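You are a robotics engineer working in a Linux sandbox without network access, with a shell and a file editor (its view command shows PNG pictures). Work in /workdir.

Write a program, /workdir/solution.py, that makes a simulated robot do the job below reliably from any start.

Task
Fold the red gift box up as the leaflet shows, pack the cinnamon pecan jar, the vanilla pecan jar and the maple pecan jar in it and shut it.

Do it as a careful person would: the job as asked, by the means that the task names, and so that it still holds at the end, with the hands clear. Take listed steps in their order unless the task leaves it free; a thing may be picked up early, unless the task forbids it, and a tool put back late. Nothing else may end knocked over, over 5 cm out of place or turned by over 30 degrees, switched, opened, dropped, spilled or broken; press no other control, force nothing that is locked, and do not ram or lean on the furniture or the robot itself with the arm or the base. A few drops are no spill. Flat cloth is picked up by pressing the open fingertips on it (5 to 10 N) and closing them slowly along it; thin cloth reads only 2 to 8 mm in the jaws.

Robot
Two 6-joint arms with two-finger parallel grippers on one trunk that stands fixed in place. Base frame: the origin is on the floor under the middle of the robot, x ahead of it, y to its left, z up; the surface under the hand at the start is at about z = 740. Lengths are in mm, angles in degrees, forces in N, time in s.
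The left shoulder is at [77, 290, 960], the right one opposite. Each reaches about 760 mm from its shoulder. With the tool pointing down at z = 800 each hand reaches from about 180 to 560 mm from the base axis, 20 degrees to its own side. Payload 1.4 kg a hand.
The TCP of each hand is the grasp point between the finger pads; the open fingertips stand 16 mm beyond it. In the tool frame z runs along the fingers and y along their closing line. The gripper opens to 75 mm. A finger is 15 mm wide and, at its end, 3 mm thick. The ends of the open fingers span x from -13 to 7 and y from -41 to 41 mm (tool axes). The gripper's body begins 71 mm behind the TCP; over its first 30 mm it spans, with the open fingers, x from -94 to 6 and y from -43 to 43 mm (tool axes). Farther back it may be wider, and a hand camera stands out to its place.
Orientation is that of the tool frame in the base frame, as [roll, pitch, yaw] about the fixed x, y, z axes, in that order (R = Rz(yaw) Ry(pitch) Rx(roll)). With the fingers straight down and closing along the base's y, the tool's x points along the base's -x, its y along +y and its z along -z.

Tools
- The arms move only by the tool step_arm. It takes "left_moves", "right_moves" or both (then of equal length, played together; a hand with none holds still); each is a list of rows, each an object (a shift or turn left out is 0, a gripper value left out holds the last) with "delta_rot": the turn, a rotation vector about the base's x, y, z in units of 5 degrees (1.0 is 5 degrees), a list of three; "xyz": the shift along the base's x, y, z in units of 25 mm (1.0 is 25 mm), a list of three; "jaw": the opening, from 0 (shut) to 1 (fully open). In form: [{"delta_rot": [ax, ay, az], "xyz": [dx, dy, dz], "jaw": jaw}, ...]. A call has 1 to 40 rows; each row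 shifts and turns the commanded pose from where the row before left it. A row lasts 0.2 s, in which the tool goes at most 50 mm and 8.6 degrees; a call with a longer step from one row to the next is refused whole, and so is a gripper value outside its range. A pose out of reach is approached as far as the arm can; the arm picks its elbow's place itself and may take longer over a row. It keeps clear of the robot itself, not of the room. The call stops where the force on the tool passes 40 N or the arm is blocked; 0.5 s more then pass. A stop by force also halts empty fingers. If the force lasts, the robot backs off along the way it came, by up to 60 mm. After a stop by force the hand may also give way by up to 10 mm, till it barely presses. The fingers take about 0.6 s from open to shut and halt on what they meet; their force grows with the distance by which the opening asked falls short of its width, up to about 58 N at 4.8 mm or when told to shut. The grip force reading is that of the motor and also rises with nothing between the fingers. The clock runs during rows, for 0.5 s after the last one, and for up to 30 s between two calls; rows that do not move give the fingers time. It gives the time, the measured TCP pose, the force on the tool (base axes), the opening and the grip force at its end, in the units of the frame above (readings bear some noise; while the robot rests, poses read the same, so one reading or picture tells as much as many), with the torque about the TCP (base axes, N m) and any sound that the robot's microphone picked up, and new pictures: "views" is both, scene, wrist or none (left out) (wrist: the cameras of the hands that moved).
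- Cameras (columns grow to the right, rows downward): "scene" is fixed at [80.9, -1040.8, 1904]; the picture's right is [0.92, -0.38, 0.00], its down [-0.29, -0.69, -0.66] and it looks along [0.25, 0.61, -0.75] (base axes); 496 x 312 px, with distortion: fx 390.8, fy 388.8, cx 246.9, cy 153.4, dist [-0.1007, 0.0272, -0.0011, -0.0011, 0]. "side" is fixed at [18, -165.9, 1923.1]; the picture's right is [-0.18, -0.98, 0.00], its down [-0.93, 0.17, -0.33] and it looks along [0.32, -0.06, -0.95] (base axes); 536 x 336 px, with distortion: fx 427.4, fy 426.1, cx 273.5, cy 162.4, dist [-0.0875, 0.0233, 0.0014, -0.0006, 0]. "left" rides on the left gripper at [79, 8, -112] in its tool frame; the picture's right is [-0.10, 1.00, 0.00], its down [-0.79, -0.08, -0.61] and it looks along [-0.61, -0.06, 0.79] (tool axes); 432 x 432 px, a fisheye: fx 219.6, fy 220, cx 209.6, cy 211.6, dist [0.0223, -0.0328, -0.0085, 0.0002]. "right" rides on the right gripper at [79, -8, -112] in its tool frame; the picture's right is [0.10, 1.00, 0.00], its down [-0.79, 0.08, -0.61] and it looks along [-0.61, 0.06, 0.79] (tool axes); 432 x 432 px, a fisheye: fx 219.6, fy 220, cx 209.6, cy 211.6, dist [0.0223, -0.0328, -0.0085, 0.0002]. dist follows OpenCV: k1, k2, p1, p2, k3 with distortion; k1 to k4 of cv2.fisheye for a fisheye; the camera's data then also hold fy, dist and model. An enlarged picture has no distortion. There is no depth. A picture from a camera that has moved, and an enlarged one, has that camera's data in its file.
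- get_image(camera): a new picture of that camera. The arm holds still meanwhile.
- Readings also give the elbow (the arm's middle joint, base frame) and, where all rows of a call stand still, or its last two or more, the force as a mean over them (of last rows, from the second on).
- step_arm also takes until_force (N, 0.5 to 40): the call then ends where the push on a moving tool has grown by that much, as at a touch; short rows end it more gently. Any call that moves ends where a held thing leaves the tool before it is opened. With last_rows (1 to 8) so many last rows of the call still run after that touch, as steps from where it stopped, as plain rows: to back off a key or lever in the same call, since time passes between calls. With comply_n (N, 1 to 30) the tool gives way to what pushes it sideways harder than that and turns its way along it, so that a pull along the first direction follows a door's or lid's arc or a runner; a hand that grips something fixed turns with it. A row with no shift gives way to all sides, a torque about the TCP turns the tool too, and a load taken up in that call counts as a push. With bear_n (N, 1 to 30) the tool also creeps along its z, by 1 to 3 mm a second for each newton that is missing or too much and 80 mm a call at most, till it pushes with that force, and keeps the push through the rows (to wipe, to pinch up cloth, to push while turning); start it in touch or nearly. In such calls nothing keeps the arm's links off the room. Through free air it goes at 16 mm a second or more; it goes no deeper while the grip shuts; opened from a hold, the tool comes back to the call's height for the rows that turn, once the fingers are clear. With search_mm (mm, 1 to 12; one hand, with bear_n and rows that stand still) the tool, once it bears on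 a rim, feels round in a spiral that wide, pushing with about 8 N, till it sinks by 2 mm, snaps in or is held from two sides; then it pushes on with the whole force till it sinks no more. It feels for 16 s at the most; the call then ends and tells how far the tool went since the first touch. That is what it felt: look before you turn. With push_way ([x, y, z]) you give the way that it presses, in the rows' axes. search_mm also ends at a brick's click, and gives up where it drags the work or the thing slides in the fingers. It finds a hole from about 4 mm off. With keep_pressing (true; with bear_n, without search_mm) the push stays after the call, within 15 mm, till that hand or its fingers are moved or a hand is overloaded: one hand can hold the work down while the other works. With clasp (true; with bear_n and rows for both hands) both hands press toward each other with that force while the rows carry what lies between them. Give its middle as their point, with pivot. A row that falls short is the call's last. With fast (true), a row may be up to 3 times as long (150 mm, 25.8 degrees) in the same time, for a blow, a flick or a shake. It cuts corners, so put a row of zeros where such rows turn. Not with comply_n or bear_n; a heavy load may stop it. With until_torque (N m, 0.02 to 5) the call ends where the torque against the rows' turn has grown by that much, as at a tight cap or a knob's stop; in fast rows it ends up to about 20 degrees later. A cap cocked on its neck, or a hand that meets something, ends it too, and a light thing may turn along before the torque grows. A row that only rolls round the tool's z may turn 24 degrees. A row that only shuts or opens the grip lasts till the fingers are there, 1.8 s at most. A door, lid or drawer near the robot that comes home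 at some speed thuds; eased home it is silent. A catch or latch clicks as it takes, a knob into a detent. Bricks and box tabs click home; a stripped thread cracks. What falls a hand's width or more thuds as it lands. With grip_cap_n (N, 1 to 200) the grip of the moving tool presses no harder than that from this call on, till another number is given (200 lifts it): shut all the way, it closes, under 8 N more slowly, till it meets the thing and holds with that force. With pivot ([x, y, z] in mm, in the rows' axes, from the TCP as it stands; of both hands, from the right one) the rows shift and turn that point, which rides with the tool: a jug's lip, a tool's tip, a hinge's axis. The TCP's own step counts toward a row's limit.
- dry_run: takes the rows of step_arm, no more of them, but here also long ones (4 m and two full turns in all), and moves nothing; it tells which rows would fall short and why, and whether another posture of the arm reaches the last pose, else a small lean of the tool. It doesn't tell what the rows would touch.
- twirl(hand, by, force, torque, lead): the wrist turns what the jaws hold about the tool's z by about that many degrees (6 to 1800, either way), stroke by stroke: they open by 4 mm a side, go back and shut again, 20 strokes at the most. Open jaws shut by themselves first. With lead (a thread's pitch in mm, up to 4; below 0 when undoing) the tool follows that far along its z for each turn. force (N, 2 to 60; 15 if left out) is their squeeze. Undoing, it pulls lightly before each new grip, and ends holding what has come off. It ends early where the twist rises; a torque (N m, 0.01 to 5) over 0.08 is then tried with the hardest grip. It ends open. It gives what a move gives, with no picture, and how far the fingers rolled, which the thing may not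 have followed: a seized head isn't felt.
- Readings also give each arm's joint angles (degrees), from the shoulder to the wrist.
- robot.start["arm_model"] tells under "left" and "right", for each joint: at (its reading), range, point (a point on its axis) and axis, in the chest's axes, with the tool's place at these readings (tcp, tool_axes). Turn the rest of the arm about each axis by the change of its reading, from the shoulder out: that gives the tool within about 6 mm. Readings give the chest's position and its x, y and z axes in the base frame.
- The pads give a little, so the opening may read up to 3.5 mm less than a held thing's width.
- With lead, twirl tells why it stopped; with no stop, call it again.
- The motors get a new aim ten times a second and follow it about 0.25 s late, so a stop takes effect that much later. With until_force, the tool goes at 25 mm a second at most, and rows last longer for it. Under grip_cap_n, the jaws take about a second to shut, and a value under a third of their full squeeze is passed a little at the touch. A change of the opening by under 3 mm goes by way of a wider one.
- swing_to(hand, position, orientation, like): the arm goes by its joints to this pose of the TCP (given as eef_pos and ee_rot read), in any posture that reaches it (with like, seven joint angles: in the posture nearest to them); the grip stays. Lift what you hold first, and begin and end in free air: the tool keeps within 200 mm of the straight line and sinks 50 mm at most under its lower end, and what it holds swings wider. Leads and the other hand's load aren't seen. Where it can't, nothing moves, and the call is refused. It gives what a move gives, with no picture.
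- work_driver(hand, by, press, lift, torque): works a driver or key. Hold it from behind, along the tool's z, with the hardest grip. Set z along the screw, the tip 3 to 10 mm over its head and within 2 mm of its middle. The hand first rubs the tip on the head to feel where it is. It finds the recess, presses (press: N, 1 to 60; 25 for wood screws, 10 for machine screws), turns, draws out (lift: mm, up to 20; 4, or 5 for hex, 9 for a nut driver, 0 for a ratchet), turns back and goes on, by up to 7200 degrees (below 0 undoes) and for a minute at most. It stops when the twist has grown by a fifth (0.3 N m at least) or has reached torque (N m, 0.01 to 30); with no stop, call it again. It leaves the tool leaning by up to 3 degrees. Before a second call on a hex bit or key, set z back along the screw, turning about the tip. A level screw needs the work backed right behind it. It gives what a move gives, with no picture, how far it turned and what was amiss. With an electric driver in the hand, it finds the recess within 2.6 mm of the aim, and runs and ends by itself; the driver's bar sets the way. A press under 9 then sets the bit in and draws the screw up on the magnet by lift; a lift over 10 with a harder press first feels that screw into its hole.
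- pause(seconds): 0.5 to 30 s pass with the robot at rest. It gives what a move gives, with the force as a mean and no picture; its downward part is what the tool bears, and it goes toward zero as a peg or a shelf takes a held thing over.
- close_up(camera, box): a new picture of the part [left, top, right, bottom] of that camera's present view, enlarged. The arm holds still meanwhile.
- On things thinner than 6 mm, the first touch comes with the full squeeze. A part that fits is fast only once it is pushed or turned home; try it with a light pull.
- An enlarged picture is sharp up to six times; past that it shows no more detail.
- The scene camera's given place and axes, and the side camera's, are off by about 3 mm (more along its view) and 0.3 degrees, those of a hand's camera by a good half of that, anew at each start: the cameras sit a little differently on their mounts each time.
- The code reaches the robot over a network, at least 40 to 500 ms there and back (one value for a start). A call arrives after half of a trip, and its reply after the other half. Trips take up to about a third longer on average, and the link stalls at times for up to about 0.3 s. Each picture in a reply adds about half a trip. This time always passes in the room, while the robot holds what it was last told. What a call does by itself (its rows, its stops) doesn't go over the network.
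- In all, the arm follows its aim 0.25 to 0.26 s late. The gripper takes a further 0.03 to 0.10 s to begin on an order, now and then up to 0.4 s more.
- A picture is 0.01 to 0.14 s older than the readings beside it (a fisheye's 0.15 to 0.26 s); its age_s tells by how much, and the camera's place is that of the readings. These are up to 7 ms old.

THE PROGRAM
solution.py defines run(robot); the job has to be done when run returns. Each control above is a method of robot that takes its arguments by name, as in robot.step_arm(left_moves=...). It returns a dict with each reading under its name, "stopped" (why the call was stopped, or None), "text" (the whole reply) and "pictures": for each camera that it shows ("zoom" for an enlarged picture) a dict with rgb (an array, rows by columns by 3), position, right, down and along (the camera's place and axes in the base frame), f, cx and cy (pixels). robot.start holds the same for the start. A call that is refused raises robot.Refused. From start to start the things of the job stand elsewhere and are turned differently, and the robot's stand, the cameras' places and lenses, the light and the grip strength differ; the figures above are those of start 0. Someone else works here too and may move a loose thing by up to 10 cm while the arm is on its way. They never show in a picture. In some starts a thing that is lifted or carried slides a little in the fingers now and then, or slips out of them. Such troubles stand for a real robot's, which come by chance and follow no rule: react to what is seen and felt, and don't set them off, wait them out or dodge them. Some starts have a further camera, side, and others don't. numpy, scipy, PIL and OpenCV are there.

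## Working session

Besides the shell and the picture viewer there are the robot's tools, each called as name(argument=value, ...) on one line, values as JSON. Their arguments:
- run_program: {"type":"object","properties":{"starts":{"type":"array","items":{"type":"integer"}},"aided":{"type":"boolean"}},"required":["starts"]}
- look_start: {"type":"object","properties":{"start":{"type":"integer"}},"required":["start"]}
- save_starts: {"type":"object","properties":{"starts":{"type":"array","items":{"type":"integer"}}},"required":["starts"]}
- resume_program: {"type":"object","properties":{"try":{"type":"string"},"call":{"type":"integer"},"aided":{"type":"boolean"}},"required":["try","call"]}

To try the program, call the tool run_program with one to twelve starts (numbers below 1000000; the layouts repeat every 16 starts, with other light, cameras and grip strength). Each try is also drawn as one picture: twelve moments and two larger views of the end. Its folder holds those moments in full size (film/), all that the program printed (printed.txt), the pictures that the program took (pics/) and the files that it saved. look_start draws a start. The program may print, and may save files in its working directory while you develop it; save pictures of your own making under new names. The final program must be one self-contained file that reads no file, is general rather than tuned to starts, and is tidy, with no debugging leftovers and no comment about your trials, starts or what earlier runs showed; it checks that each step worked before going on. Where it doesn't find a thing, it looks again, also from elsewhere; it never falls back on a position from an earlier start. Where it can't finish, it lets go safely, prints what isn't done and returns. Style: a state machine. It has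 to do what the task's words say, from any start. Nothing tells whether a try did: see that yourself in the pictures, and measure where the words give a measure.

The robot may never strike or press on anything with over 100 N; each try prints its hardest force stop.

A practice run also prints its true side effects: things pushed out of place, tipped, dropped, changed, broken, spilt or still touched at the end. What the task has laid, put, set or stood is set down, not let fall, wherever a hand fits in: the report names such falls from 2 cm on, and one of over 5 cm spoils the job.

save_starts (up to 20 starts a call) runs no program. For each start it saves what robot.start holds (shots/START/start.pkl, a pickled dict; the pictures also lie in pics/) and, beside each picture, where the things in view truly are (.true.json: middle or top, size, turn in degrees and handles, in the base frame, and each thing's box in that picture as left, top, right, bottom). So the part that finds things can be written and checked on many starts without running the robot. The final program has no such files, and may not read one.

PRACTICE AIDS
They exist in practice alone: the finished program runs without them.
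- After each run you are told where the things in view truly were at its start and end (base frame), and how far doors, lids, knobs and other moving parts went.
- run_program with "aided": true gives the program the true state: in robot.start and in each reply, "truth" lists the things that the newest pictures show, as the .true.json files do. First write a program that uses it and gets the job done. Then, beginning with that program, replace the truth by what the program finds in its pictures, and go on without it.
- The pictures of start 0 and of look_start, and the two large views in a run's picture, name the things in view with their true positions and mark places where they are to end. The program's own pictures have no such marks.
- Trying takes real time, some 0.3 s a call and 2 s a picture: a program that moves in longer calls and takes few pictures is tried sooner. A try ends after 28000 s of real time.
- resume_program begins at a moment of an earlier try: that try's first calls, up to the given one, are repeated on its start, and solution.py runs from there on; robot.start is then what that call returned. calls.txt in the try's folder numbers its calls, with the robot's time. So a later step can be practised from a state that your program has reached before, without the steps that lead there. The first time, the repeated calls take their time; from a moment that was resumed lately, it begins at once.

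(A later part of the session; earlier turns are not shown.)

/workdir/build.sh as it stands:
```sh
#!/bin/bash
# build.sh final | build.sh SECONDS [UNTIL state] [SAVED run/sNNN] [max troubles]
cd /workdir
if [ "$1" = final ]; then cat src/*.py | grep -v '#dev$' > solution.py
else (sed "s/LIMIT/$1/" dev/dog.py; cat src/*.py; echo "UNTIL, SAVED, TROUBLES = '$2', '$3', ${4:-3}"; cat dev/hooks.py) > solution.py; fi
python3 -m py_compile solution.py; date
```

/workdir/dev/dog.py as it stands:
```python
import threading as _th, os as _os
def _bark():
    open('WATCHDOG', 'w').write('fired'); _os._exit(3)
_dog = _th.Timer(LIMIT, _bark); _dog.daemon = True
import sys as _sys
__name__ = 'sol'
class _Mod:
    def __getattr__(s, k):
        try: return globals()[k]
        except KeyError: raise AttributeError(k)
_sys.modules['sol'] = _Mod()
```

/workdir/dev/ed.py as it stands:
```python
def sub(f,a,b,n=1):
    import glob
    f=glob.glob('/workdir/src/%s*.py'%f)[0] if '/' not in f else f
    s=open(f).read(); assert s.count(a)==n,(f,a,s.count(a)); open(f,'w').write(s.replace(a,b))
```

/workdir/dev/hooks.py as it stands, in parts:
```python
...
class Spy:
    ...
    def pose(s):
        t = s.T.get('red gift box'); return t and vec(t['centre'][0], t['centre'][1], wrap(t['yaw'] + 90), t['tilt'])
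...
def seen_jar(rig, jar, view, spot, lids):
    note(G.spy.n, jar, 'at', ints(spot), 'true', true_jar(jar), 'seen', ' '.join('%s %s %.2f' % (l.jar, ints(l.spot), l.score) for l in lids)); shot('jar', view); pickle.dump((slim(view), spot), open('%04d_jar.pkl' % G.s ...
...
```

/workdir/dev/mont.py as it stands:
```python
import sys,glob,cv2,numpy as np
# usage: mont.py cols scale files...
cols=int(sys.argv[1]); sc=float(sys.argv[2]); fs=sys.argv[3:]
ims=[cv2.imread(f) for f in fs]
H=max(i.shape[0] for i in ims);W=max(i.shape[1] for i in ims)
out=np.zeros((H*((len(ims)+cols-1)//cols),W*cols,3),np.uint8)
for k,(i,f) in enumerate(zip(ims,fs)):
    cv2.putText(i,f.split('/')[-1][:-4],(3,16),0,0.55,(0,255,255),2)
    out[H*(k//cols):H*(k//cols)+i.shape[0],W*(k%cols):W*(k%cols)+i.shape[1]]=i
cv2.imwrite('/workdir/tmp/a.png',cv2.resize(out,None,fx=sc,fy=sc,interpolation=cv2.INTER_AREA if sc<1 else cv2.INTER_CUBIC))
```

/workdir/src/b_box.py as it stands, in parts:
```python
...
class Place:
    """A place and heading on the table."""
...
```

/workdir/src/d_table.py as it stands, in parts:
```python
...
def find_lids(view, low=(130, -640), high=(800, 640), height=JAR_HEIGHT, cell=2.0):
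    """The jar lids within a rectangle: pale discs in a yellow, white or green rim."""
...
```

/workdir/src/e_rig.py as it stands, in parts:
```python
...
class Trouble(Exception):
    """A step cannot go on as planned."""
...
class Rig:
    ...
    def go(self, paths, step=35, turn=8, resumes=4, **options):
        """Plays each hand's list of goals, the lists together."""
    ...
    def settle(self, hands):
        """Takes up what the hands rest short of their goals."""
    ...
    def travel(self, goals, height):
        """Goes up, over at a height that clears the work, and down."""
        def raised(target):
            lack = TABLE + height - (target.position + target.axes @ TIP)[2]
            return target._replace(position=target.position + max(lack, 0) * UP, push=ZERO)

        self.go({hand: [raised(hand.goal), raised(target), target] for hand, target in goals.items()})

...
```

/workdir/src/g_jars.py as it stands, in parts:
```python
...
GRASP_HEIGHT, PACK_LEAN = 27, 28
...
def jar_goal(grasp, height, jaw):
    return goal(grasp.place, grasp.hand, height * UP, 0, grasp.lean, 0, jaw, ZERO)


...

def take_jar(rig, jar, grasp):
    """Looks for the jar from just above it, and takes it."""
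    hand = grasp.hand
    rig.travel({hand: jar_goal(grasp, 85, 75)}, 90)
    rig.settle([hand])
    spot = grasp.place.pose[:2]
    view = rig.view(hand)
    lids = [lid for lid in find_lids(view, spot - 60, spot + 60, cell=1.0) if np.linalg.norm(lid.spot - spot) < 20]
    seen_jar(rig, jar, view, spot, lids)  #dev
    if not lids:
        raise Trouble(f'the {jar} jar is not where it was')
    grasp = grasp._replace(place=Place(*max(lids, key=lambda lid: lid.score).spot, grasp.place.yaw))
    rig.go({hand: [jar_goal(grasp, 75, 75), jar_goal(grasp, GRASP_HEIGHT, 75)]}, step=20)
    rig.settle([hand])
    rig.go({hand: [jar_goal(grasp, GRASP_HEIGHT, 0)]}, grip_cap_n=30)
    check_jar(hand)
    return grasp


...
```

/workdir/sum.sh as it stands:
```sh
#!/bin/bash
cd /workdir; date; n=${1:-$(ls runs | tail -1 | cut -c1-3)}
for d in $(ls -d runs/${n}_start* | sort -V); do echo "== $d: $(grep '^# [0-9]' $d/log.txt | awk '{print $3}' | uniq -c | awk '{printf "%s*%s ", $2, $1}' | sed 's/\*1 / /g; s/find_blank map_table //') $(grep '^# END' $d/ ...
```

```bash
cd /workdir && python3 - <<'EOF'
import sys; sys.path.insert(0,'dev')
from ed import sub
a=open('src/g_jars.py').read()
i=a.index('def take_jar'); j=a.index("    rig.settle([hand])\n    rig.go({hand: [jar_goal(grasp, GRASP_HEIGHT, 0)]}")
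a=a[:i]+'''def take_jar(rig, jar, grasp):
    """Comes down on the jar, looking for it on the way, and takes it."""
    hand, higher = grasp.hand, 2.3 * max(grasp.lean - PACK_LEAN, 0)
    rig.travel({hand: jar_goal(grasp, 90 + higher, 75)}, 90)
    for tolerance, height in ((22, 68 + higher), (7, 66)):
        rig.settle([hand])
        spot, view = grasp.place.pose[:2], rig.view(hand)
        lids = [lid for lid in find_lids(view, spot - 60, spot + 60, cell=1.0)
                if np.linalg.norm(lid.spot - spot) < tolerance]
        seen_jar(rig, jar, view, spot, lids)  #dev
        if not lids:
            raise Trouble(f'the {jar} jar is not where it was')
        grasp = grasp._replace(place=Place(*max(lids, key=lambda lid: lid.score).spot, grasp.place.yaw))
        rig.go({hand: [jar_goal(grasp, height, 75)]}, step=20)
    rig.go({hand: [jar_goal(grasp, GRASP_HEIGHT, 75)]}, step=10)
'''+a[j:]
open('src/g_jars.py','w').write(a)
EOF
./build.sh 1700 fold_wings "" 2
```

```text
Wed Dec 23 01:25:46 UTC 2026
```

run_program(starts=[1,2,4,7,9,12], aided=true)

```text
start 1: the program ran to its end; ended at 324 s after 236 calls; force stops 2, the hardest at 43 N; side effects: gift box is still touched; gift box front is still touched; picture: runs/073_start1/film.png
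truly, at the start (base frame, mm): red gift box middle [404.0, -176.0, 741.0], turned -65.0 degrees; cinnamon pecan jar middle [677.0, 51.0, 761.0], turned -100.0 degrees; red gift box inside top [408.0, -174.0, 743.0], turned -65.0 degrees; vanilla pecan jar middle [485.0, 178.0, 761.0], turned 94.0 degrees; maple pecan jar middle [304.0, -457.0, 761.0], turned 18.0 degrees; red gift box front wall middle [324.0, -214.0, 741.0], turned to 0.0 degrees (shut 90.0, open 0.0); red gift box right front ear middle [378.0, -327.0, 741.0], turned to -0.0 degrees (shut 90.0, open 0.0); large flame ring middle [305.0, 230.0, 749.0], turned -81.0 degrees; red gift box left front ear middle [271.0, -101.0, 741.0], turned to -0.0 degrees (shut 90.0, open 0.0); red gift box right outer wall middle [462.0, -299.0, 741.0], turned to -0.0 degrees (shut 90.0, open 0.0); red gift box left outer wall middle [346.0, -53.0, 741.0], turned to -0.0 degrees (shut 90.0, open 0.0); red gift box back wall middle [485.0, -138.0, 741.0], turned to -0.0 degrees (shut 90.0, open 0.0); red gift box right wall top middle [478.0, -331.0, 741.0], turned to 0.0 degrees (shut 90.0, open 0.0); red gift box left wall top middle [330.0, -21.0, 741.0], turned to 0.0 degrees (shut 90.0, open 0.0); red gift box right back ear middle [537.0, -251.0, 741.0], turned to 0.0 degrees (shut 90.0, open 0.0); red gift box right inner wall middle [493.0, -363.0, 741.0], turned to 0.0 degrees (shut 90.0, open 0.0)
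truly, at the end (base frame, mm): red gift box middle [390.0, -77.0, 741.0], turned -94.0 degrees; cinnamon pecan jar middle [575.0, 263.0, 761.0], turned -99.0 degrees; red gift box inside top [394.0, -77.0, 743.0], turned -94.0 degrees; vanilla pecan jar middle [466.0, 280.0, 761.0], turned 115.0 degrees; maple pecan jar middle [304.0, -457.0, 761.0], turned 18.0 degrees; red gift box front wall middle [361.0, -75.0, 758.0], turned to 148.9 degrees (shut 90.0, open 0.0); red gift box right front ear middle [345.0, -194.0, 770.0], turned to -35.3 degrees (shut 90.0, open 0.0); red gift box left back ear middle [485.0, 42.0, 742.0], turned to 0.4 degrees (shut 90.0, open 0.0); red gift box left outer wall middle [398.0, 59.0, 742.0], turned to 0.0 degrees (shut 90.0, open 0.0); red gift box back wall middle [479.0, -82.0, 742.0], turned to 0.0 degrees (shut 90.0, open 0.0); red gift box left front ear middle [360.0, 46.0, 770.0], turned to -35.3 degrees (shut 90.0, open 0.0); red gift box right outer wall middle [381.0, -212.0, 742.0], turned to 0.0 degrees (shut 90.0, open 0.0); red gift box left wall top middle [401.0, 95.0, 742.0], turned to 0.8 degrees (shut 90.0, open 0.0); red gift box right wall top middle [379.0, -248.0, 742.0], turned to 0.4 degrees (shut 90.0, open 0.0); red gift box right back ear middle [469.0, -207.0, 742.0], turned to 1.1 degrees (shut 90.0, open 0.0); red gift box left inner wall middle [403.0, 130.0, 742.0], turned to 0.1 degrees (shut 90.0, open 0.0)
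truly, parts that move: red gift box front wall turns from 90 (shut) to 0 (open) degrees: 0 at the start, 0 to 148.9 on the way, 148.9 at the end; red gift box right front ear turns from 90 (shut) to 0 (open) degrees: -0 at the start, -35.3 to 1.3 on the way, -35.3 at the end; red gift box left front ear turns from 90 (shut) to 0 (open) degrees: -0 at the start, -35.3 to 0.1 on the way, -35.3 at the end; red gift box right outer wall turns from 90 (shut) to 0 (open) degrees: -0 at the start, -0 to 2 on the way, 0 at the end; red gift box left outer wall turns from 90 (shut) to 0 (open) degrees: -0 at the start, -0.1 to 0.2 on the way, 0 at the end; red gift box back wall turns from 90 (shut) to 0 (open) degrees: -0 at the start, -0.7 to 4.2 on the way, 0 at the end; red gift box right wall top turns from 90 (shut) to 0 (open) degrees: 0 at the start, 0 to 0.4 on the way, 0.4 at the end; red gift box left wall top turns from 90 (shut) to 0 (open) degrees: 0 at the start, 0 to 0.9 on the way, 0.8 at the end

start 2: the program ran to its end; ended at 688 s after 487 calls; force stops 0; side effects: none; picture: runs/073_start2/film.png
truly, at the start (base frame, mm): red gift box middle [456.0, -58.0, 741.0], turned -68.0 degrees; cinnamon pecan jar middle [566.0, 189.0, 761.0], turned -119.0 degrees; red gift box inside top [459.0, -57.0, 743.0], turned -68.0 degrees; vanilla pecan jar middle [601.0, 280.0, 761.0], turned 19.0 degrees; maple pecan jar middle [438.0, -367.0, 761.0], turned -153.0 degrees; red gift box front wall middle [373.0, -91.0, 741.0], turned to 0.0 degrees (shut 90.0, open 0.0); red gift box right front ear middle [420.0, -207.0, 741.0], turned to -0.0 degrees (shut 90.0, open 0.0); red gift box left front ear middle [328.0, 26.0, 741.0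], turned to -0.0 degrees (shut 90.0, open 0.0); large flame ring middle [405.0, 330.0, 749.0], turned -81.0 degrees; red gift box right outer wall middle [506.0, -185.0, 741.0], turned to -0.0 degrees (shut 90.0, open 0.0); red gift box left outer wall middle [406.0, 68.0, 741.0], turned to -0.0 degrees (shut 90.0, open 0.0); red gift box right wall top middle [519.0, -218.0, 741.0], turned to 0.0 degrees (shut 90.0, open 0.0); red gift box left wall top middle [392.0, 102.0, 741.0], turned to 0.0 degrees (shut 90.0, open 0.0); red gift box back wall middle [539.0, -26.0, 741.0], turned to -0.0 degrees (shut 90.0, open 0.0); red gift box right inner wall middle [532.0, -251.0, 741.0], turned to 0.0 degrees (shut 90.0, open 0.0); red gift box left inner wall middle [380.0, 134.0, 741.0], turned to 0.0 degrees (shut 90.0, open 0.0)
truly, at the end (base frame, mm): red gift box middle [425.0, -1.0, 741.0], turned -89.0 degrees; cinnamon pecan jar middle [428.0, -53.0, 764.0], turned -178.0 degrees; red gift box inside top [429.0, -1.0, 743.0], turned -89.0 degrees; vanilla pecan jar middle [428.0, 3.0, 764.0], turned -49.0 degrees; maple pecan jar middle [424.0, 54.0, 764.0], turned -73.0 degrees; red gift box left lid wing middle [496.0, 116.0, 861.0], turned to 0.6 degrees (shut 90.0, open 0.0); red gift box right lid wing middle [498.0, -116.0, 861.0], turned to 0.9 degrees (shut 90.0, open 0.0); red gift box left wall top middle [424.0, 99.0, 807.0], turned to 81.8 degrees (shut 90.0, open 0.0); red gift box right wall top middle [427.0, -101.0, 807.0], turned to 84.4 degrees (shut 90.0, open 0.0); red gift box tuck flap middle [510.0, 0.0, 943.0], turned to -0.8 degrees (shut 90.0, open 0.0); red gift box left outer wall middle [424.0, 102.0, 774.0], turned to 89.6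 degrees (shut 90.0, open 0.0); red gift box left inner wall middle [424.0, 95.0, 776.0], turned to 97.5 degrees (shut 90.0, open 0.0); red gift box left front ear middle [391.0, 99.0, 774.0], turned to 89.5 degrees (shut 90.0, open 0.0); red gift box left back ear middle [459.0, 99.0, 775.0], turned to 89.5 degrees (shut 90.0, open 0.0); red gift box lid middle [497.0, 0.0, 860.0], turned to -1.6 degrees (shut 90.0, open 0.0); red gift box right outer wall middle [427.0, -105.0, 774.0], turned to 89.5 degrees (shut 90.0, open 0.0)
truly, parts that move: red gift box front wall turns from 90 (shut) to 0 (open) degrees: 0 at the start, 0 to 160.2 on the way, 85.9 at the end; red gift box right front ear turns from 90 (shut) to 0 (open) degrees: -0 at the start, -73.7 to 159.4 on the way, 89.5 at the end; red gift box left front ear turns from 90 (shut) to 0 (open) degrees: -0 at the start, -73.7 to 158.2 on the way, 89.5 at the end; red gift box right outer wall turns from 90 (shut) to 0 (open) degrees: -0 at the start, -0.2 to 90.5 on the way, 89.5 at the end; red gift box left outer wall turns from 90 (shut) to 0 (open) degrees: -0 at the start, -0.6 to 90.5 on the way, 89.6 at the end; red gift box right wall top turns from 90 (shut) to 0 (open) degrees: 0 at the start, -1.8 to 85.4 on the way, 84.4 at the end; red gift box left wall top turns from 90 (shut) to 0 (open) degrees: 0 at the start, -1.9 to 85.2 on the way, 81.8 at the end; red gift box back wall turns from 90 (shut) to 0 (open) degrees: -0 at the start, -0.4 to 90.9 on the way, 83.4 at the end

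start 4: the program ran to its end; ended at 111 s after 124 calls; force stops 0; side effects: none; picture: runs/073_start4/film.png
truly, at the start (base frame, mm): red gift box middle [312.0, 64.0, 741.0], turned -91.0 degrees; cinnamon pecan jar middle [411.0, 401.0, 761.0], turned 44.0 degrees; red gift box inside top [316.0, 64.0, 743.0], turned -91.0 degrees; vanilla pecan jar middle [394.0, 294.0, 761.0], turned -68.0 degrees; maple pecan jar middle [328.0, -422.0, 761.0], turned -39.0 degrees; red gift box left back ear middle [402.0, 187.0, 741.0], turned to 0.0 degrees (shut 90.0, open 0.0); red gift box left wall top middle [316.0, 236.0, 741.0], turned to 0.0 degrees (shut 90.0, open 0.0); red gift box left inner wall middle [316.0, 271.0, 741.0], turned to 0.0 degrees (shut 90.0, open 0.0); red gift box left outer wall middle [315.0, 200.0, 741.0], turned to -0.0 degrees (shut 90.0, open 0.0); red gift box right outer wall middle [309.0, -72.0, 741.0], turned to -0.0 degrees (shut 90.0, open 0.0); red gift box right front ear middle [222.0, -59.0, 741.0], turned to -0.0 degrees (shut 90.0, open 0.0); red gift box right wall top middle [308.0, -108.0, 741.0], turned to 0.0 degrees (shut 90.0, open 0.0); red gift box left lid wing middle [491.0, 176.0, 741.0], turned to 0.0 degrees (shut 90.0, open 0.0); red gift box right inner wall middle [307.0, -143.0, 741.0], turned to 0.0 degrees (shut 90.0, open 0.0); red gift box left front ear middle [227.0, 191.0, 741.0], turned to -0.0 degrees (shut 90.0, open 0.0); red gift box right back ear middle [397.0, -63.0, 741.0], turned to 0.0 degrees (shut 90.0, open 0.0)
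truly, at the end (base frame, mm): red gift box middle [312.0, 64.0, 741.0], turned -91.0 degrees; cinnamon pecan jar middle [404.0, 455.0, 761.0], turned 54.0 degrees; red gift box inside top [316.0, 64.0, 743.0], turned -91.0 degrees; vanilla pecan jar middle [394.0, 294.0, 761.0], turned -68.0 degrees; maple pecan jar middle [328.0, -422.0, 761.0], turned -39.0 degrees; red gift box left inner wall middle [316.0, 271.0, 741.0], turned to 0.0 degrees (shut 90.0, open 0.0); red gift box left wall top middle [316.0, 236.0, 741.0], turned to 0.0 degrees (shut 90.0, open 0.0); red gift box left back ear middle [402.0, 187.0, 741.0], turned to 0.0 degrees (shut 90.0, open 0.0); red gift box left outer wall middle [315.0, 200.0, 741.0], turned to -0.0 degrees (shut 90.0, open 0.0); red gift box left lid wing middle [491.0, 176.0, 741.0], turned to 0.0 degrees (shut 90.0, open 0.0); large flame ring middle [255.0, 380.0, 749.0], turned -81.0 degrees; red gift box left front ear middle [227.0, 191.0, 741.0], turned to -0.0 degrees (shut 90.0, open 0.0); ramekin middle [395.0, -320.0, 763.0], turned -86.0 degrees; red gift box back wall middle [401.0, 62.0, 741.0], turned to -0.0 degrees (shut 90.0, open 0.0); red gift box lid middle [488.0, 60.0, 741.0], turned to -0.0 degrees (shut 90.0, open 0.0); gift box leaflet middle [671.0, -286.0, 873.0], turned -85.0 degrees
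truly, parts that move: red gift box left back ear turns from 90 (shut) to 0 (open) degrees: 0 at the start, 0 to 0 on the way, 0 at the end; red gift box left wall top turns from 90 (shut) to 0 (open) degrees: 0 at the start, 0 to 0 on the way, 0 at the end; red gift box left inner wall turns from 90 (shut) to 0 (open) degrees: 0 at the start, 0 to 0 on the way, 0 at the end; red gift box left outer wall turns from 90 (shut) to 0 (open) degrees: -0 at the start, -0 to -0 on the way, -0 at the end; red gift box right outer wall turns from 90 (shut) to 0 (open) degrees: -0 at the start, -0 to -0 on the way, -0 at the end; red gift box right front ear turns from 90 (shut) to 0 (open) degrees: -0 at the start, -0 to -0 on the way, -0 at the end; red gift box right wall top turns from 90 (shut) to 0 (open) degrees: 0 at the start, 0 to 0 on the way, 0 at the end; red gift box left lid wing turns from 90 (shut) to 0 (open) degrees: 0 at the start, 0 to 0 on the way, 0 at the end

start 7: the program ran to its end; ended at 207 s after 155 calls; force stops 3, the hardest at 49 N; side effects: none; picture: runs/073_start7/film.png
truly, at the start (base frame, mm): red gift box middle [407.0, -108.0, 741.0], turned -49.0 degrees; cinnamon pecan jar middle [450.0, 256.0, 761.0], turned -38.0 degrees; red gift box inside top [410.0, -105.0, 743.0], turned -49.0 degrees; vanilla pecan jar middle [566.0, 241.0, 761.0], turned -128.0 degrees; maple pecan jar middle [343.0, -402.0, 761.0], turned -28.0 degrees; red gift box left inner wall middle [271.0, 49.0, 741.0], turned to -0.0 degrees (shut 90.0, open 0.0); large flame ring middle [355.0, 180.0, 749.0], turned -81.0 degrees; red gift box left wall top middle [295.0, 22.0, 741.0], turned to -0.0 degrees (shut 90.0, open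 0.0); red gift box left back ear middle [391.0, 44.0, 741.0], turned to 0.0 degrees (shut 90.0, open 0.0); red gift box left outer wall middle [318.0, -5.0, 741.0], turned to -0.0 degrees (shut 90.0, open 0.0); red gift box left lid wing middle [464.0, 96.0, 741.0], turned to 0.0 degrees (shut 90.0, open 0.0); red gift box left front ear middle [259.0, -71.0, 741.0], turned to -0.0 degrees (shut 90.0, open 0.0); red gift box front wall middle [341.0, -166.0, 741.0], turned to 0.0 degrees (shut 90.0, open 0.0); red gift box back wall middle [475.0, -49.0, 741.0], turned to -0.0 degrees (shut 90.0, open 0.0); red gift box lid middle [541.0, 8.0, 741.0], turned to -0.0 degrees (shut 90.0, open 0.0); red gift box right front ear middle [423.0, -259.0, 741.0], turned to -0.0 degrees (shut 90.0, open 0.0)
truly, at the end (base frame, mm): red gift box middle [392.0, -132.0, 742.0], turned -88.0 degrees; cinnamon pecan jar middle [450.0, 256.0, 761.0], turned -38.0 degrees; red gift box inside top [396.0, -132.0, 743.0], turned -88.0 degrees; vanilla pecan jar middle [566.0, 241.0, 761.0], turned -128.0 degrees; maple pecan jar middle [336.0, -496.0, 761.0], turned -38.0 degrees; red gift box front wall middle [306.0, -135.0, 752.0], turned to 19.8 degrees (shut 90.0, open 0.0); red gift box right front ear middle [311.0, -260.0, 752.0], turned to 0.9 degrees (shut 90.0, open 0.0); large flame ring middle [355.0, 180.0, 749.0], turned -81.0 degrees; red gift box left inner wall middle [386.0, 75.0, 742.0], turned to 0.0 degrees (shut 90.0, open 0.0); red gift box right outer wall middle [397.0, -268.0, 742.0], turned to 0.3 degrees (shut 90.0, open 0.0); red gift box left wall top middle [387.0, 39.0, 742.0], turned to 0.1 degrees (shut 90.0, open 0.0); red gift box left front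 ear middle [303.0, -10.0, 752.0], turned to 0.1 degrees (shut 90.0, open 0.0); red gift box right wall top middle [398.0, -304.0, 742.0], turned to 0.1 degrees (shut 90.0, open 0.0); red gift box left outer wall middle [388.0, 4.0, 742.0], turned to 0.1 degrees (shut 90.0, open 0.0); red gift box right inner wall middle [399.0, -339.0, 742.0], turned to 0.1 degrees (shut 90.0, open 0.0); red gift box left back ear middle [476.0, -5.0, 742.0], turned to 0.3 degrees (shut 90.0, open 0.0)
truly, parts that move: red gift box left inner wall turns from 90 (shut) to 0 (open) degrees: -0 at the start, -0 to -0 on the way, 0 at the end; red gift box left wall top turns from 90 (shut) to 0 (open) degrees: -0 at the start, -0 to 0.2 on the way, 0.1 at the end; red gift box left back ear turns from 90 (shut) to 0 (open) degrees: 0 at the start, 0 to 0.3 on the way, 0.3 at the end; red gift box left outer wall turns from 90 (shut) to 0 (open) degrees: -0 at the start, -0.1 to 0.1 on the way, 0.1 at the end; red gift box left lid wing turns from 90 (shut) to 0 (open) degrees: 0 at the start, 0 to 0.1 on the way, 0.1 at the end; red gift box left front ear turns from 90 (shut) to 0 (open) degrees: -0 at the start, -0 to 0.1 on the way, 0.1 at the end; red gift box front wall turns from 90 (shut) to 0 (open) degrees: 0 at the start, 0 to 45.8 on the way, 19.8 at the end; red gift box back wall turns from 90 (shut) to 0 (open) degrees: -0 at the start, -0.4 to -0 on the way, -0 at the end

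start 9: the program ran to its end; ended at 833 s after 528 calls; force stops 0; side effects: none; picture: runs/073_start9/film.png
truly, at the start (base frame, mm): red gift box middle [388.0, 30.0, 741.0], turned -82.0 degrees; cinnamon pecan jar middle [518.0, 240.0, 761.0], turned -59.0 degrees; red gift box inside top [392.0, 31.0, 743.0], turned -82.0 degrees; vanilla pecan jar middle [604.0, 217.0, 761.0], turned 11.0 degrees; maple pecan jar middle [361.0, -273.0, 761.0], turned -90.0 degrees; red gift box right front ear middle [319.0, -106.0, 741.0], turned to -0.0 degrees (shut 90.0, open 0.0); red gift box right outer wall middle [407.0, -104.0, 741.0], turned to -0.0 degrees (shut 90.0, open 0.0); red gift box front wall middle [300.0, 18.0, 741.0], turned to 0.0 degrees (shut 90.0, open 0.0); red gift box right wall top middle [412.0, -140.0, 741.0], turned to 0.0 degrees (shut 90.0, open 0.0); red gift box right inner wall middle [417.0, -175.0, 741.0], turned to 0.0 degrees (shut 90.0, open 0.0); red gift box right back ear middle [492.0, -81.0, 741.0], turned to 0.0 degrees (shut 90.0, open 0.0); large flame ring middle [355.0, 380.0, 749.0], turned -81.0 degrees; red gift box back wall middle [476.0, 43.0, 741.0], turned to -0.0 degrees (shut 90.0, open 0.0); red gift box left front ear middle [284.0, 142.0, 741.0], turned to -0.0 degrees (shut 90.0, open 0.0); red gift box left outer wall middle [369.0, 165.0, 741.0], turned to -0.0 degrees (shut 90.0, open 0.0); red gift box right lid wing middle [579.0, -60.0, 741.0], turned to 0.0 degrees (shut 90.0, open 0.0)
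truly, at the end (base frame, mm): red gift box middle [416.0, 2.0, 741.0], turned -90.0 degrees; cinnamon pecan jar middle [417.0, -51.0, 764.0], turned -118.0 degrees; vanilla pecan jar middle [586.0, 346.0, 761.0], turned 21.0 degrees; maple pecan jar middle [363.0, -370.0, 761.0], turned -100.0 degrees; large flame ring middle [355.0, 380.0, 749.0], turned -81.0 degrees; ramekin middle [495.0, -320.0, 763.0], turned -86.0 degrees; red gift box left lid wing middle [488.0, 118.0, 861.0], turned to 0.3 degrees (shut 90.0, open 0.0); red gift box right lid wing middle [488.0, -114.0, 861.0], turned to 1.2 degrees (shut 90.0, open 0.0); red gift box left back ear middle [451.0, 102.0, 775.0], turned to 89.5 degrees (shut 90.0, open 0.0); red gift box left outer wall middle [415.0, 105.0, 774.0], turned to 89.7 degrees (shut 90.0, open 0.0); red gift box left wall top middle [415.0, 102.0, 807.0], turned to 76.7 degrees (shut 90.0, open 0.0); red gift box right front ear middle [382.0, -98.0, 774.0], turned to 89.5 degrees (shut 90.0, open 0.0); red gift box right outer wall middle [416.0, -102.0, 774.0], turned to 89.6 degrees (shut 90.0, open 0.0); red gift box left inner wall middle [415.0, 98.0, 776.0], turned to 102.5 degrees (shut 90.0, open 0.0); red gift box right inner wall middle [416.0, -94.0, 776.0], turned to 98.1 degrees (shut 90.0, open 0.0); red gift box left front ear middle [382.0, 102.0, 774.0], turned to 89.5 degrees (shut 90.0, open 0.0)
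truly, parts that move: red gift box right front ear turns from 90 (shut) to 0 (open) degrees: -0 at the start, -77.5 to 159.1 on the way, 89.5 at the end; red gift box right outer wall turns from 90 (shut) to 0 (open) degrees: -0 at the start, -0.2 to 90.4 on the way, 89.6 at the end; red gift box front wall turns from 90 (shut) to 0 (open) degrees: 0 at the start, 0 to 161.3 on the way, 86.6 at the end; red gift box right wall top turns from 90 (shut) to 0 (open) degrees: 0 at the start, -3.1 to 81.3 on the way, 81.2 at the end; red gift box right inner wall turns from 90 (shut) to 0 (open) degrees: 0 at the start, -0.1 to 109.1 on the way, 98.1 at the end; red gift box right back ear turns from 90 (shut) to 0 (open) degrees: 0 at the start, -0.1 to 172 on the way, 89.7 at the end; red gift box back wall turns from 90 (shut) to 0 (open) degrees: -0 at the start, -0.4 to 90.2 on the way, 83.1 at the end; red gift box left front ear turns from 90 (shut) to 0 (open) degrees: -0 at the start, -77.5 to 159.6 on the way, 89.5 at the end

start 12: the program ran to its end; ended at 822 s after 554 calls; force stops 0; side effects: none; picture: runs/073_start12/film.png
truly, at the start (base frame, mm): red gift box middle [346.0, 105.0, 741.0], turned 142.0 degrees; cinnamon pecan jar middle [531.0, 373.0, 761.0], turned 173.0 degrees; red gift box inside top [343.0, 102.0, 743.0], turned 142.0 degrees; vanilla pecan jar middle [393.0, 445.0, 761.0], turned -38.0 degrees; maple pecan jar middle [207.0, -441.0, 761.0], turned -162.0 degrees; red gift box lid middle [236.0, -33.0, 741.0], turned to -0.0 degrees (shut 90.0, open 0.0); red gift box back wall middle [290.0, 35.0, 741.0], turned to -0.0 degrees (shut 90.0, open 0.0); red gift box right front ear middle [302.0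, 251.0, 741.0], turned to -0.0 degrees (shut 90.0, open 0.0); red gift box left lid wing middle [327.0, -105.0, 741.0], turned to 0.0 degrees (shut 90.0, open 0.0); large flame ring middle [255.0, 330.0, 749.0], turned -81.0 degrees; red gift box tuck flap middle [184.0, -99.0, 741.0], turned to -0.0 degrees (shut 90.0, open 0.0); red gift box left back ear middle [389.0, -41.0, 741.0], turned to 0.0 degrees (shut 90.0, open 0.0); red gift box front wall middle [401.0, 175.0, 741.0], turned to 0.0 degrees (shut 90.0, open 0.0); red gift box right lid wing middle [145.0, 39.0, 741.0], turned to 0.0 degrees (shut 90.0, open 0.0); red gift box right outer wall middle [239.0, 190.0, 741.0], turned to -0.0 degrees (shut 90.0, open 0.0); red gift box right back ear middle [193.0, 114.0, 741.0], turned to 0.0 degrees (shut 90.0, open 0.0)
truly, at the end (base frame, mm): red gift box middle [416.0, -15.0, 741.0], turned -88.0 degrees; cinnamon pecan jar middle [417.0, -73.0, 764.0], turned 68.0 degrees; red gift box inside top [420.0, -15.0, 743.0], turned -88.0 degrees; vanilla pecan jar middle [418.0, -17.0, 764.0], turned -136.0 degrees; maple pecan jar middle [416.0, 37.0, 764.0], turned -71.0 degrees; red gift box left lid wing middle [486.0, 103.0, 860.0], turned to -1.4 degrees (shut 90.0, open 0.0); red gift box right lid wing middle [491.0, -129.0, 861.0], turned to 1.2 degrees (shut 90.0, open 0.0); red gift box right wall top middle [418.0, -115.0, 807.0], turned to 79.2 degrees (shut 90.0, open 0.0); red gift box left wall top middle [413.0, 85.0, 807.0], turned to 76.1 degrees (shut 90.0, open 0.0); red gift box tuck flap middle [501.0, -12.0, 943.0], turned to -0.4 degrees (shut 90.0, open 0.0); red gift box left outer wall middle [413.0, 89.0, 774.0], turned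 to 89.7 degrees (shut 90.0, open 0.0); red gift box right outer wall middle [418.0, -118.0, 774.0], turned to 89.6 degrees (shut 90.0, open 0.0); red gift box right front ear middle [384.0, -116.0, 774.0], turned to 89.5 degrees (shut 90.0, open 0.0); red gift box left inner wall middle [413.0, 82.0, 776.0], turned to 103.1 degrees (shut 90.0, open 0.0); red gift box right inner wall middle [418.0, -111.0, 776.0], turned to 100.1 degrees (shut 90.0, open 0.0); red gift box left front ear middle [379.0, 84.0, 774.0], turned to 89.5 degrees (shut 90.0, open 0.0)
truly, parts that move: red gift box lid turns from 90 (shut) to 0 (open) degrees: -0 at the start, -2.5 to 1.3 on the way, -1.6 at the end; red gift box back wall turns from 90 (shut) to 0 (open) degrees: -0 at the start, -0.4 to 91.5 on the way, 83 at the end; red gift box right front ear turns from 90 (shut) to 0 (open) degrees: -0 at the start, -73.7 to 159.7 on the way, 89.5 at the end; red gift box left lid wing turns from 90 (shut) to 0 (open) degrees: 0 at the start, -3.7 to 1.1 on the way, -1.4 at the end; red gift box tuck flap turns from 90 (shut) to 0 (open) degrees: -0 at the start, -0.4 to 0.5 on the way, -0.4 at the end; red gift box left back ear turns from 90 (shut) to 0 (open) degrees: 0 at the start, 0 to 169.6 on the way, 89.5 at the end; red gift box front wall turns from 90 (shut) to 0 (open) degrees: 0 at the start, -0.1 to 160.2 on the way, 85.6 at the end; red gift box right lid wing turns from 90 (shut) to 0 (open) degrees: 0 at the start, 0 to 1.3 on the way, 1.2 at the end
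```

```bash
cd /workdir && ./sum.sh
```

```text
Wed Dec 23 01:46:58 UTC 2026
== runs/073_start1: clear_jars*3 place_blank*2 front_wall*9  # END stopped t=323 real=563 cpu=11
  !! raising the front wall: stopped in row 9 (left hand): the force on the tool passed its limit at 40 N	# 161 front_wall
  !! raising the front wall: the fingers missed the panel	# 195 front_wall
  !! raising the front wall: stopped in row 16 (right hand): the force on the tool passed its limit at 43 N	# 233 front_wall
== runs/073_start2: clear_jars*2 place_blank*2 front_wall*6 front_ears*2 back_ears*7 side_walls*4 lock_left*2 lock_right*2 pack_jars*4 fold_wings  # END stopped t=687 real=942 cpu=18
== runs/073_start4: clear_jars*7  # END stopped t=110 real=239 cpu=9
  !! putting the jars out of the way: the vanilla jar is not where it was	# 60 clear_jars
  !! putting the jars out of the way: the vanilla jar is not where it was	# 90 clear_jars
  !! putting the jars out of the way: the vanilla jar is not where it was	# 121 clear_jars
== runs/073_start7: clear_jars*2 place_blank*2 front_wall*6  # END stopped t=205 real=414 cpu=7
  !! raising the front wall: stopped in row 1 (right hand): the force on the tool passed its limit at 49 N	# 102 front_wall
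  !! raising the front wall: stopped in row 9 (right hand): the force on the tool passed its limit at 40 N	# 114 front_wall
  !! raising the front wall: stopped in row 2 (right hand): the force on the tool passed its limit at 46 N	# 152 front_wall
== runs/073_start9: clear_jars*3 place_blank*2 front_wall*6 front_ears*2 back_ears*8 side_walls*4 lock_left*2 lock_right*2 pack_jars*7  # END stopped t=830 real=1164 cpu=21
  !! packing the jars: the vanilla jar is not where it was	# 462 pack_jars
  !! packing the jars: the vanilla jar is not where it was	# 492 pack_jars
  !! packing the jars: the vanilla jar is not where it was	# 525 pack_jars
== runs/073_start12: clear_jars*2 place_blank*5 front_wall*5 front_ears*2 back_ears*6 side_walls*4 lock_left*2 lock_right*2 pack_jars*6 fold_wings  # END stopped t=820 real=1179 cpu=21
  !! packing the jars: the jar is not in the fingers	# 455 pack_jars
```

```bash
cd /workdir
for s in 1 7; do echo == $s; awk '/^# .* place_blank/{p=1} /^# .* back_ears/{p=0} p' runs/073_start$s/log.txt | grep -v '!!' | cut -c1-140; done
```

```text
== 1
# 83 place_blank t=90 real=202
  86 aim  err 3,-1,1 L145/0.99(5,2,-1) R158/0.92(1,2,1) 
  93 slid | L 126,193,2 e 4,9,-1 F -3,-4,10 o0.1 | R -36,-3,3 e -3,8,0 F 3,-5,13 o0.0
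  98 look 396,-90,3 err 6,0,0 L342/0.98(-2,-1,1) R351/0.98(1,1,1) 
# 98 place_blank t=112 real=253
# 98 front_wall t=112 real=253
  101 aim  err 6,0,0 R117/1.00(3,-1,-1) 
  level [1.5]
  108 rocked | R -82,-43,15 e 3,0,-4 F 0,1,18 o52.5
   > 111 stopped in row 7 (right hand): the held thing left the tool; the commanded pose is now the measured one
  112 rocked | R -85,-46,16 e 0,-3,-3 F -7,-2,10 o52.2
  115 rocked | R -85,-45,16 e 0,-2,-3 F -3,-1,13 o55.8
  118 look 397,-90,4 err 5,0,0 R125/1.00(0,0,0) front=1/1
# 118 front_wall t=148 real=328
  121 aim  err 5,0,0 R117/1.00(-1,0,0) 
  level [1.3]
  130 rocked | R -84,-45,15 e 1,-2,-3 F -5,-1,19 o57.1
  133 rocked | R -84,-44,19 e 1,-2,0 F -4,1,14 o61.2
  136 rocked | R -85,-45,19 e 0,-2,0 F -6,-1,13 o60.5
  139 look 398,-90,4 err 5,-1,-1 R123/0.99(0,0,0) front=12/12
# 139 front_wall t=181 real=381
  142 aim  err 5,-1,-1 R165/0.99(2,1,1) 
  146 grip panel | R -86,-43,51 e 4,-3,2 F 0,1,0 o2.6
  147 bent | R -33,-41,62 e 8,-1,5 F 0,-1,13 o2.7
  151 look 413,-93,1 err 5,-1,0 L338/0.98(0,0,0) R333/0.97(0,0,0) front=42
# 151 front_wall t=201 real=409
  153 aim  err 5,-1,0 L157/0.98(4,0,-1) 
   > 161 stopped in row 9 (left hand): the force on the tool passed its limit at 40 N
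# 161 front_wall t=216 real=427
  164 trouble | L 39,57,5 e 1,-5,3 F 3,-1,6 o0.0 | R -111,-40,38 e 0,0,0 F -1,-1,0 o0.0
  171 look 423,-94,2 err 7,0,0 L316/0.97(-2,-1,1) R334/0.97(1,1,0) front=36/36 feL=0/0 feR=0/1
  174 aim  err 7,0,0 L161/0.99(5,2,-1) R149/0.95(1,-2,-1) 
  182 slid | L -21,147,3 e -13,8,1 F 5,-5,10 o0.0 | R -32,-105,2 e -15,5,-2 F 5,0,8 o0.1
  187 look 393,-78,0 err 10,0,-1 L332/0.98(-2,-2,1) R334/0.98(1,2,1) 
# 187 front_wall t=251 real=472
  190 aim  err 10,-2,0 tilt 5 R144/0.84(2,-4,1) front=35/20
  195 grip panel | R -86,-39,39 e -2,1,-1 F 0,1,-2 o0.1
# 195 front_wall t=266 real=490
  198 trouble | L 2,273,113 e 2,-2,3 F -1,0,0 o0.1 | R -86,-39,39 e -2,1,-1 F 0,1,-2 o0.1
  205 look 394,-77,-1 err 11,-2,0 L333/0.98(0,-1,0) R335/0.99(0,1,-1) front=32 feL=0/0 feR=0/1
  208 aim  err 11,-2,0 R169/0.99(1,-1,-1) 
  213 grip panel | R -82,-42,40 e 1,-2,-1 F -1,0,-1 o2.5
  214 bent | R -39,-42,49 e 4,-2,2 F -2,-2,4 o2.5
  218 look 401,-79,-4 err 11,-2,0 L329/0.98(0,0,0) R332/0.98(0,1,2) front=51
# 218 front_wall t=300 real=535
  220 aim  err 11,-2,0 L155/0.98(5,0,-1) 
  229 aim  err 11,-2,0 R123/0.99(1,2,0) 
   > 233 stopped in row 16 (right hand): the force on the tool passed its limit at 43 N
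# 233 front_wall t=323 real=560
  236 trouble | L 40,60,4 e 2,-2,2 F 0,0,4 o0.0 | R -15,-43,30 e 0,0,0 F -5,-2,12 o0.0
# END stopped t=323 real=563 cpu=11
== 7
# 61 place_blank t=64 real=155
  64 aim  err 3,2,0 L164/0.99(4,4,-2) R149/0.97(0,2,1) 
  72 slid | L 100,32,4 e 3,-12,1 F -3,1,8 o0.0 | R -143,-62,8 e -22,11,3 F 4,-3,6 o0.0
  77 look 394,-130,0 err 3,3,0 L342/0.97(-1,-2,1) R341/0.99(0,2,-1) 
# 77 place_blank t=88 real=210
# 77 front_wall t=88 real=210
  80 aim  err 3,3,0 R120/1.00(2,1,0) 
  level [6.5]
  88 rocked | R -81,-43,19 e 4,0,-4 F 0,1,18 o52.2
  91 rocked | R -85,-41,23 e 0,2,-1 F -5,2,14 o60.8
  94 rocked | R -86,-41,23 e -1,2,-1 F -4,0,14 o60.3
  97 look 393,-129,0 err 4,3,-1 R110/0.99(2,0,0) front=14/14
# 97 front_wall t=124 real=290
  100 aim  err 4,3,-1 R154/0.99(-3,1,1) 
   > 102 stopped in row 1 (right hand): the force on the tool passed its limit at 49 N
# 102 front_wall t=131 real=301
  105 trouble | L -1,274,108 e -1,-1,-2 F 0,-1,0 o0.1 | R -116,-41,15 e 0,0,0 F -10,0,16 o30.3
   > 109 right hand OOR: row 4 (row 4: the arm would meet the robot's body; short by 7.0 mm and 0.0 degrees)
  112 look 392,-129,1 err 3,3,0 L337/0.97(-1,0,0) R335/0.99(0,0,-1) front=14 feL=0/0 feR=-1/0
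   > 114 stopped in row 9 (right hand): the force on the tool passed its limit at 40 N
# 114 front_wall t=149 real=330
  117 trouble | L -1,272,109 e -1,-3,-1 F 0,0,1 o0.3 | R -107,-44,15 e 0,0,0 F -1,0,-3 o30.2
  124 look 397,-130,0 err 3,3,0 L334/0.97(0,0,0) R329/0.99(0,0,0) front=12 feL=0/0 feR=0/1
  127 aim  err 3,3,0 R102/0.99(0,-1,1) 
  level [8.]
  135 rocked | R -85,-42,21 e 1,1,-4 F -5,2,22 o60.1
  138 rocked | R -83,-42,22 e 2,1,-3 F -3,2,14 o59.5
  141 rocked | R -83,-44,23 e 1,-1,-3 F -4,0,13 o59.2
  144 look 396,-130,1 err 4,2,-1 R107/0.99(2,1,0) front=20/20
# 144 front_wall t=195 real=399
  147 aim  err 4,2,-1 R154/0.99(-3,1,1) 
   > 152 stopped in row 2 (right hand): the force on the tool passed its limit at 46 N
# 152 front_wall t=205 real=411
  155 trouble | L -2,272,106 e -2,-3,-4 F 0,1,1 o0.0 | R -113,-43,15 e 0,0,0 F -9,1,14 o29.6
# END stopped t=205 real=414 cpu=7
```

```bash
cd /workdir && for s in 4 9 12; do grep -h " at .* true" runs/073_start$s/log.txt | cut -c1-120; done;  python3 dev/mont.py 4 0.9 $(ls runs/073_start4/*_jar.jpg | tail -4) $(ls runs/073_start9/*_jar.jpg | tail -4)
```

```text
  34 cinnamon at 406,407 true 411,401,761 seen cinnamon 406,407 0.49
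  39 cinnamon at 406,407 true 411,401,761 seen cinnamon 408,406 0.47
  58 vanilla at 390,299 true 394,294,761 seen vanilla 390,299 0.21
  60 vanilla at 390,299 true 394,294,761 seen 
  86 vanilla at 389,301 true 394,294,761 seen vanilla 389,298 0.22
  90 vanilla at 389,298 true 394,294,761 seen 
  117 vanilla at 390,300 true 394,294,761 seen vanilla 390,299 0.22
  121 vanilla at 390,299 true 394,294,761 seen 
  36 vanilla at 599,218 true 604,217,761 seen vanilla 602,210 0.29
  40 vanilla at 602,210 true 604,217,761 seen vanilla 603,210 0.23
  58 maple at 358,-286 true 361,-273,761 seen maple 359,-281 0.52
  60 maple at 359,-281 true 361,-273,761 seen maple 358,-281 0.47
  435 cinnamon at 515,238 true 518,240,761 seen cinnamon 523,236 0.47
  438 cinnamon at 523,236 true 518,240,761 seen cinnamon 523,236 0.44
  459 vanilla at 580,340 true 586,346,761 seen vanilla 586,348 0.20
  462 vanilla at 586,348 true 586,346,761 seen 
  490 vanilla at 582,349 true 586,346,761 seen vanilla 588,347 0.22
  492 vanilla at 588,347 true 586,346,761 seen 
  522 vanilla at 584,349 true 586,346,761 seen vanilla 588,348 0.20
  525 vanilla at 588,348 true 586,346,761 seen 
  52 maple at 207,-440 true 207,-441,761 seen maple 207,-439 0.16
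  54 maple at 207,-439 true 207,-441,761 seen maple 207,-439 0.15
  446 cinnamon at 531,379 true 531,373,761 seen cinnamon 539,387 0.48
  449 cinnamon at 539,387 true 531,373,761 seen cinnamon 538,387 0.45
  482 cinnamon at 469,314 true 464,298,761 seen cinnamon 470,314 0.47
  484 cinnamon at 470,314 true 464,298,761 seen cinnamon 469,314 0.45
  507 vanilla at 399,459 true 393,445,761 seen vanilla 393,459 0.24
  509 vanilla at 393,459 true 393,445,761 seen vanilla 391,459 0.15
  531 maple at 270,-474 true 259,-480,761 seen maple 272,-470 0.55
  536 maple at 272,-470 true 259,-480,761 seen maple 271,-470 0.53
```

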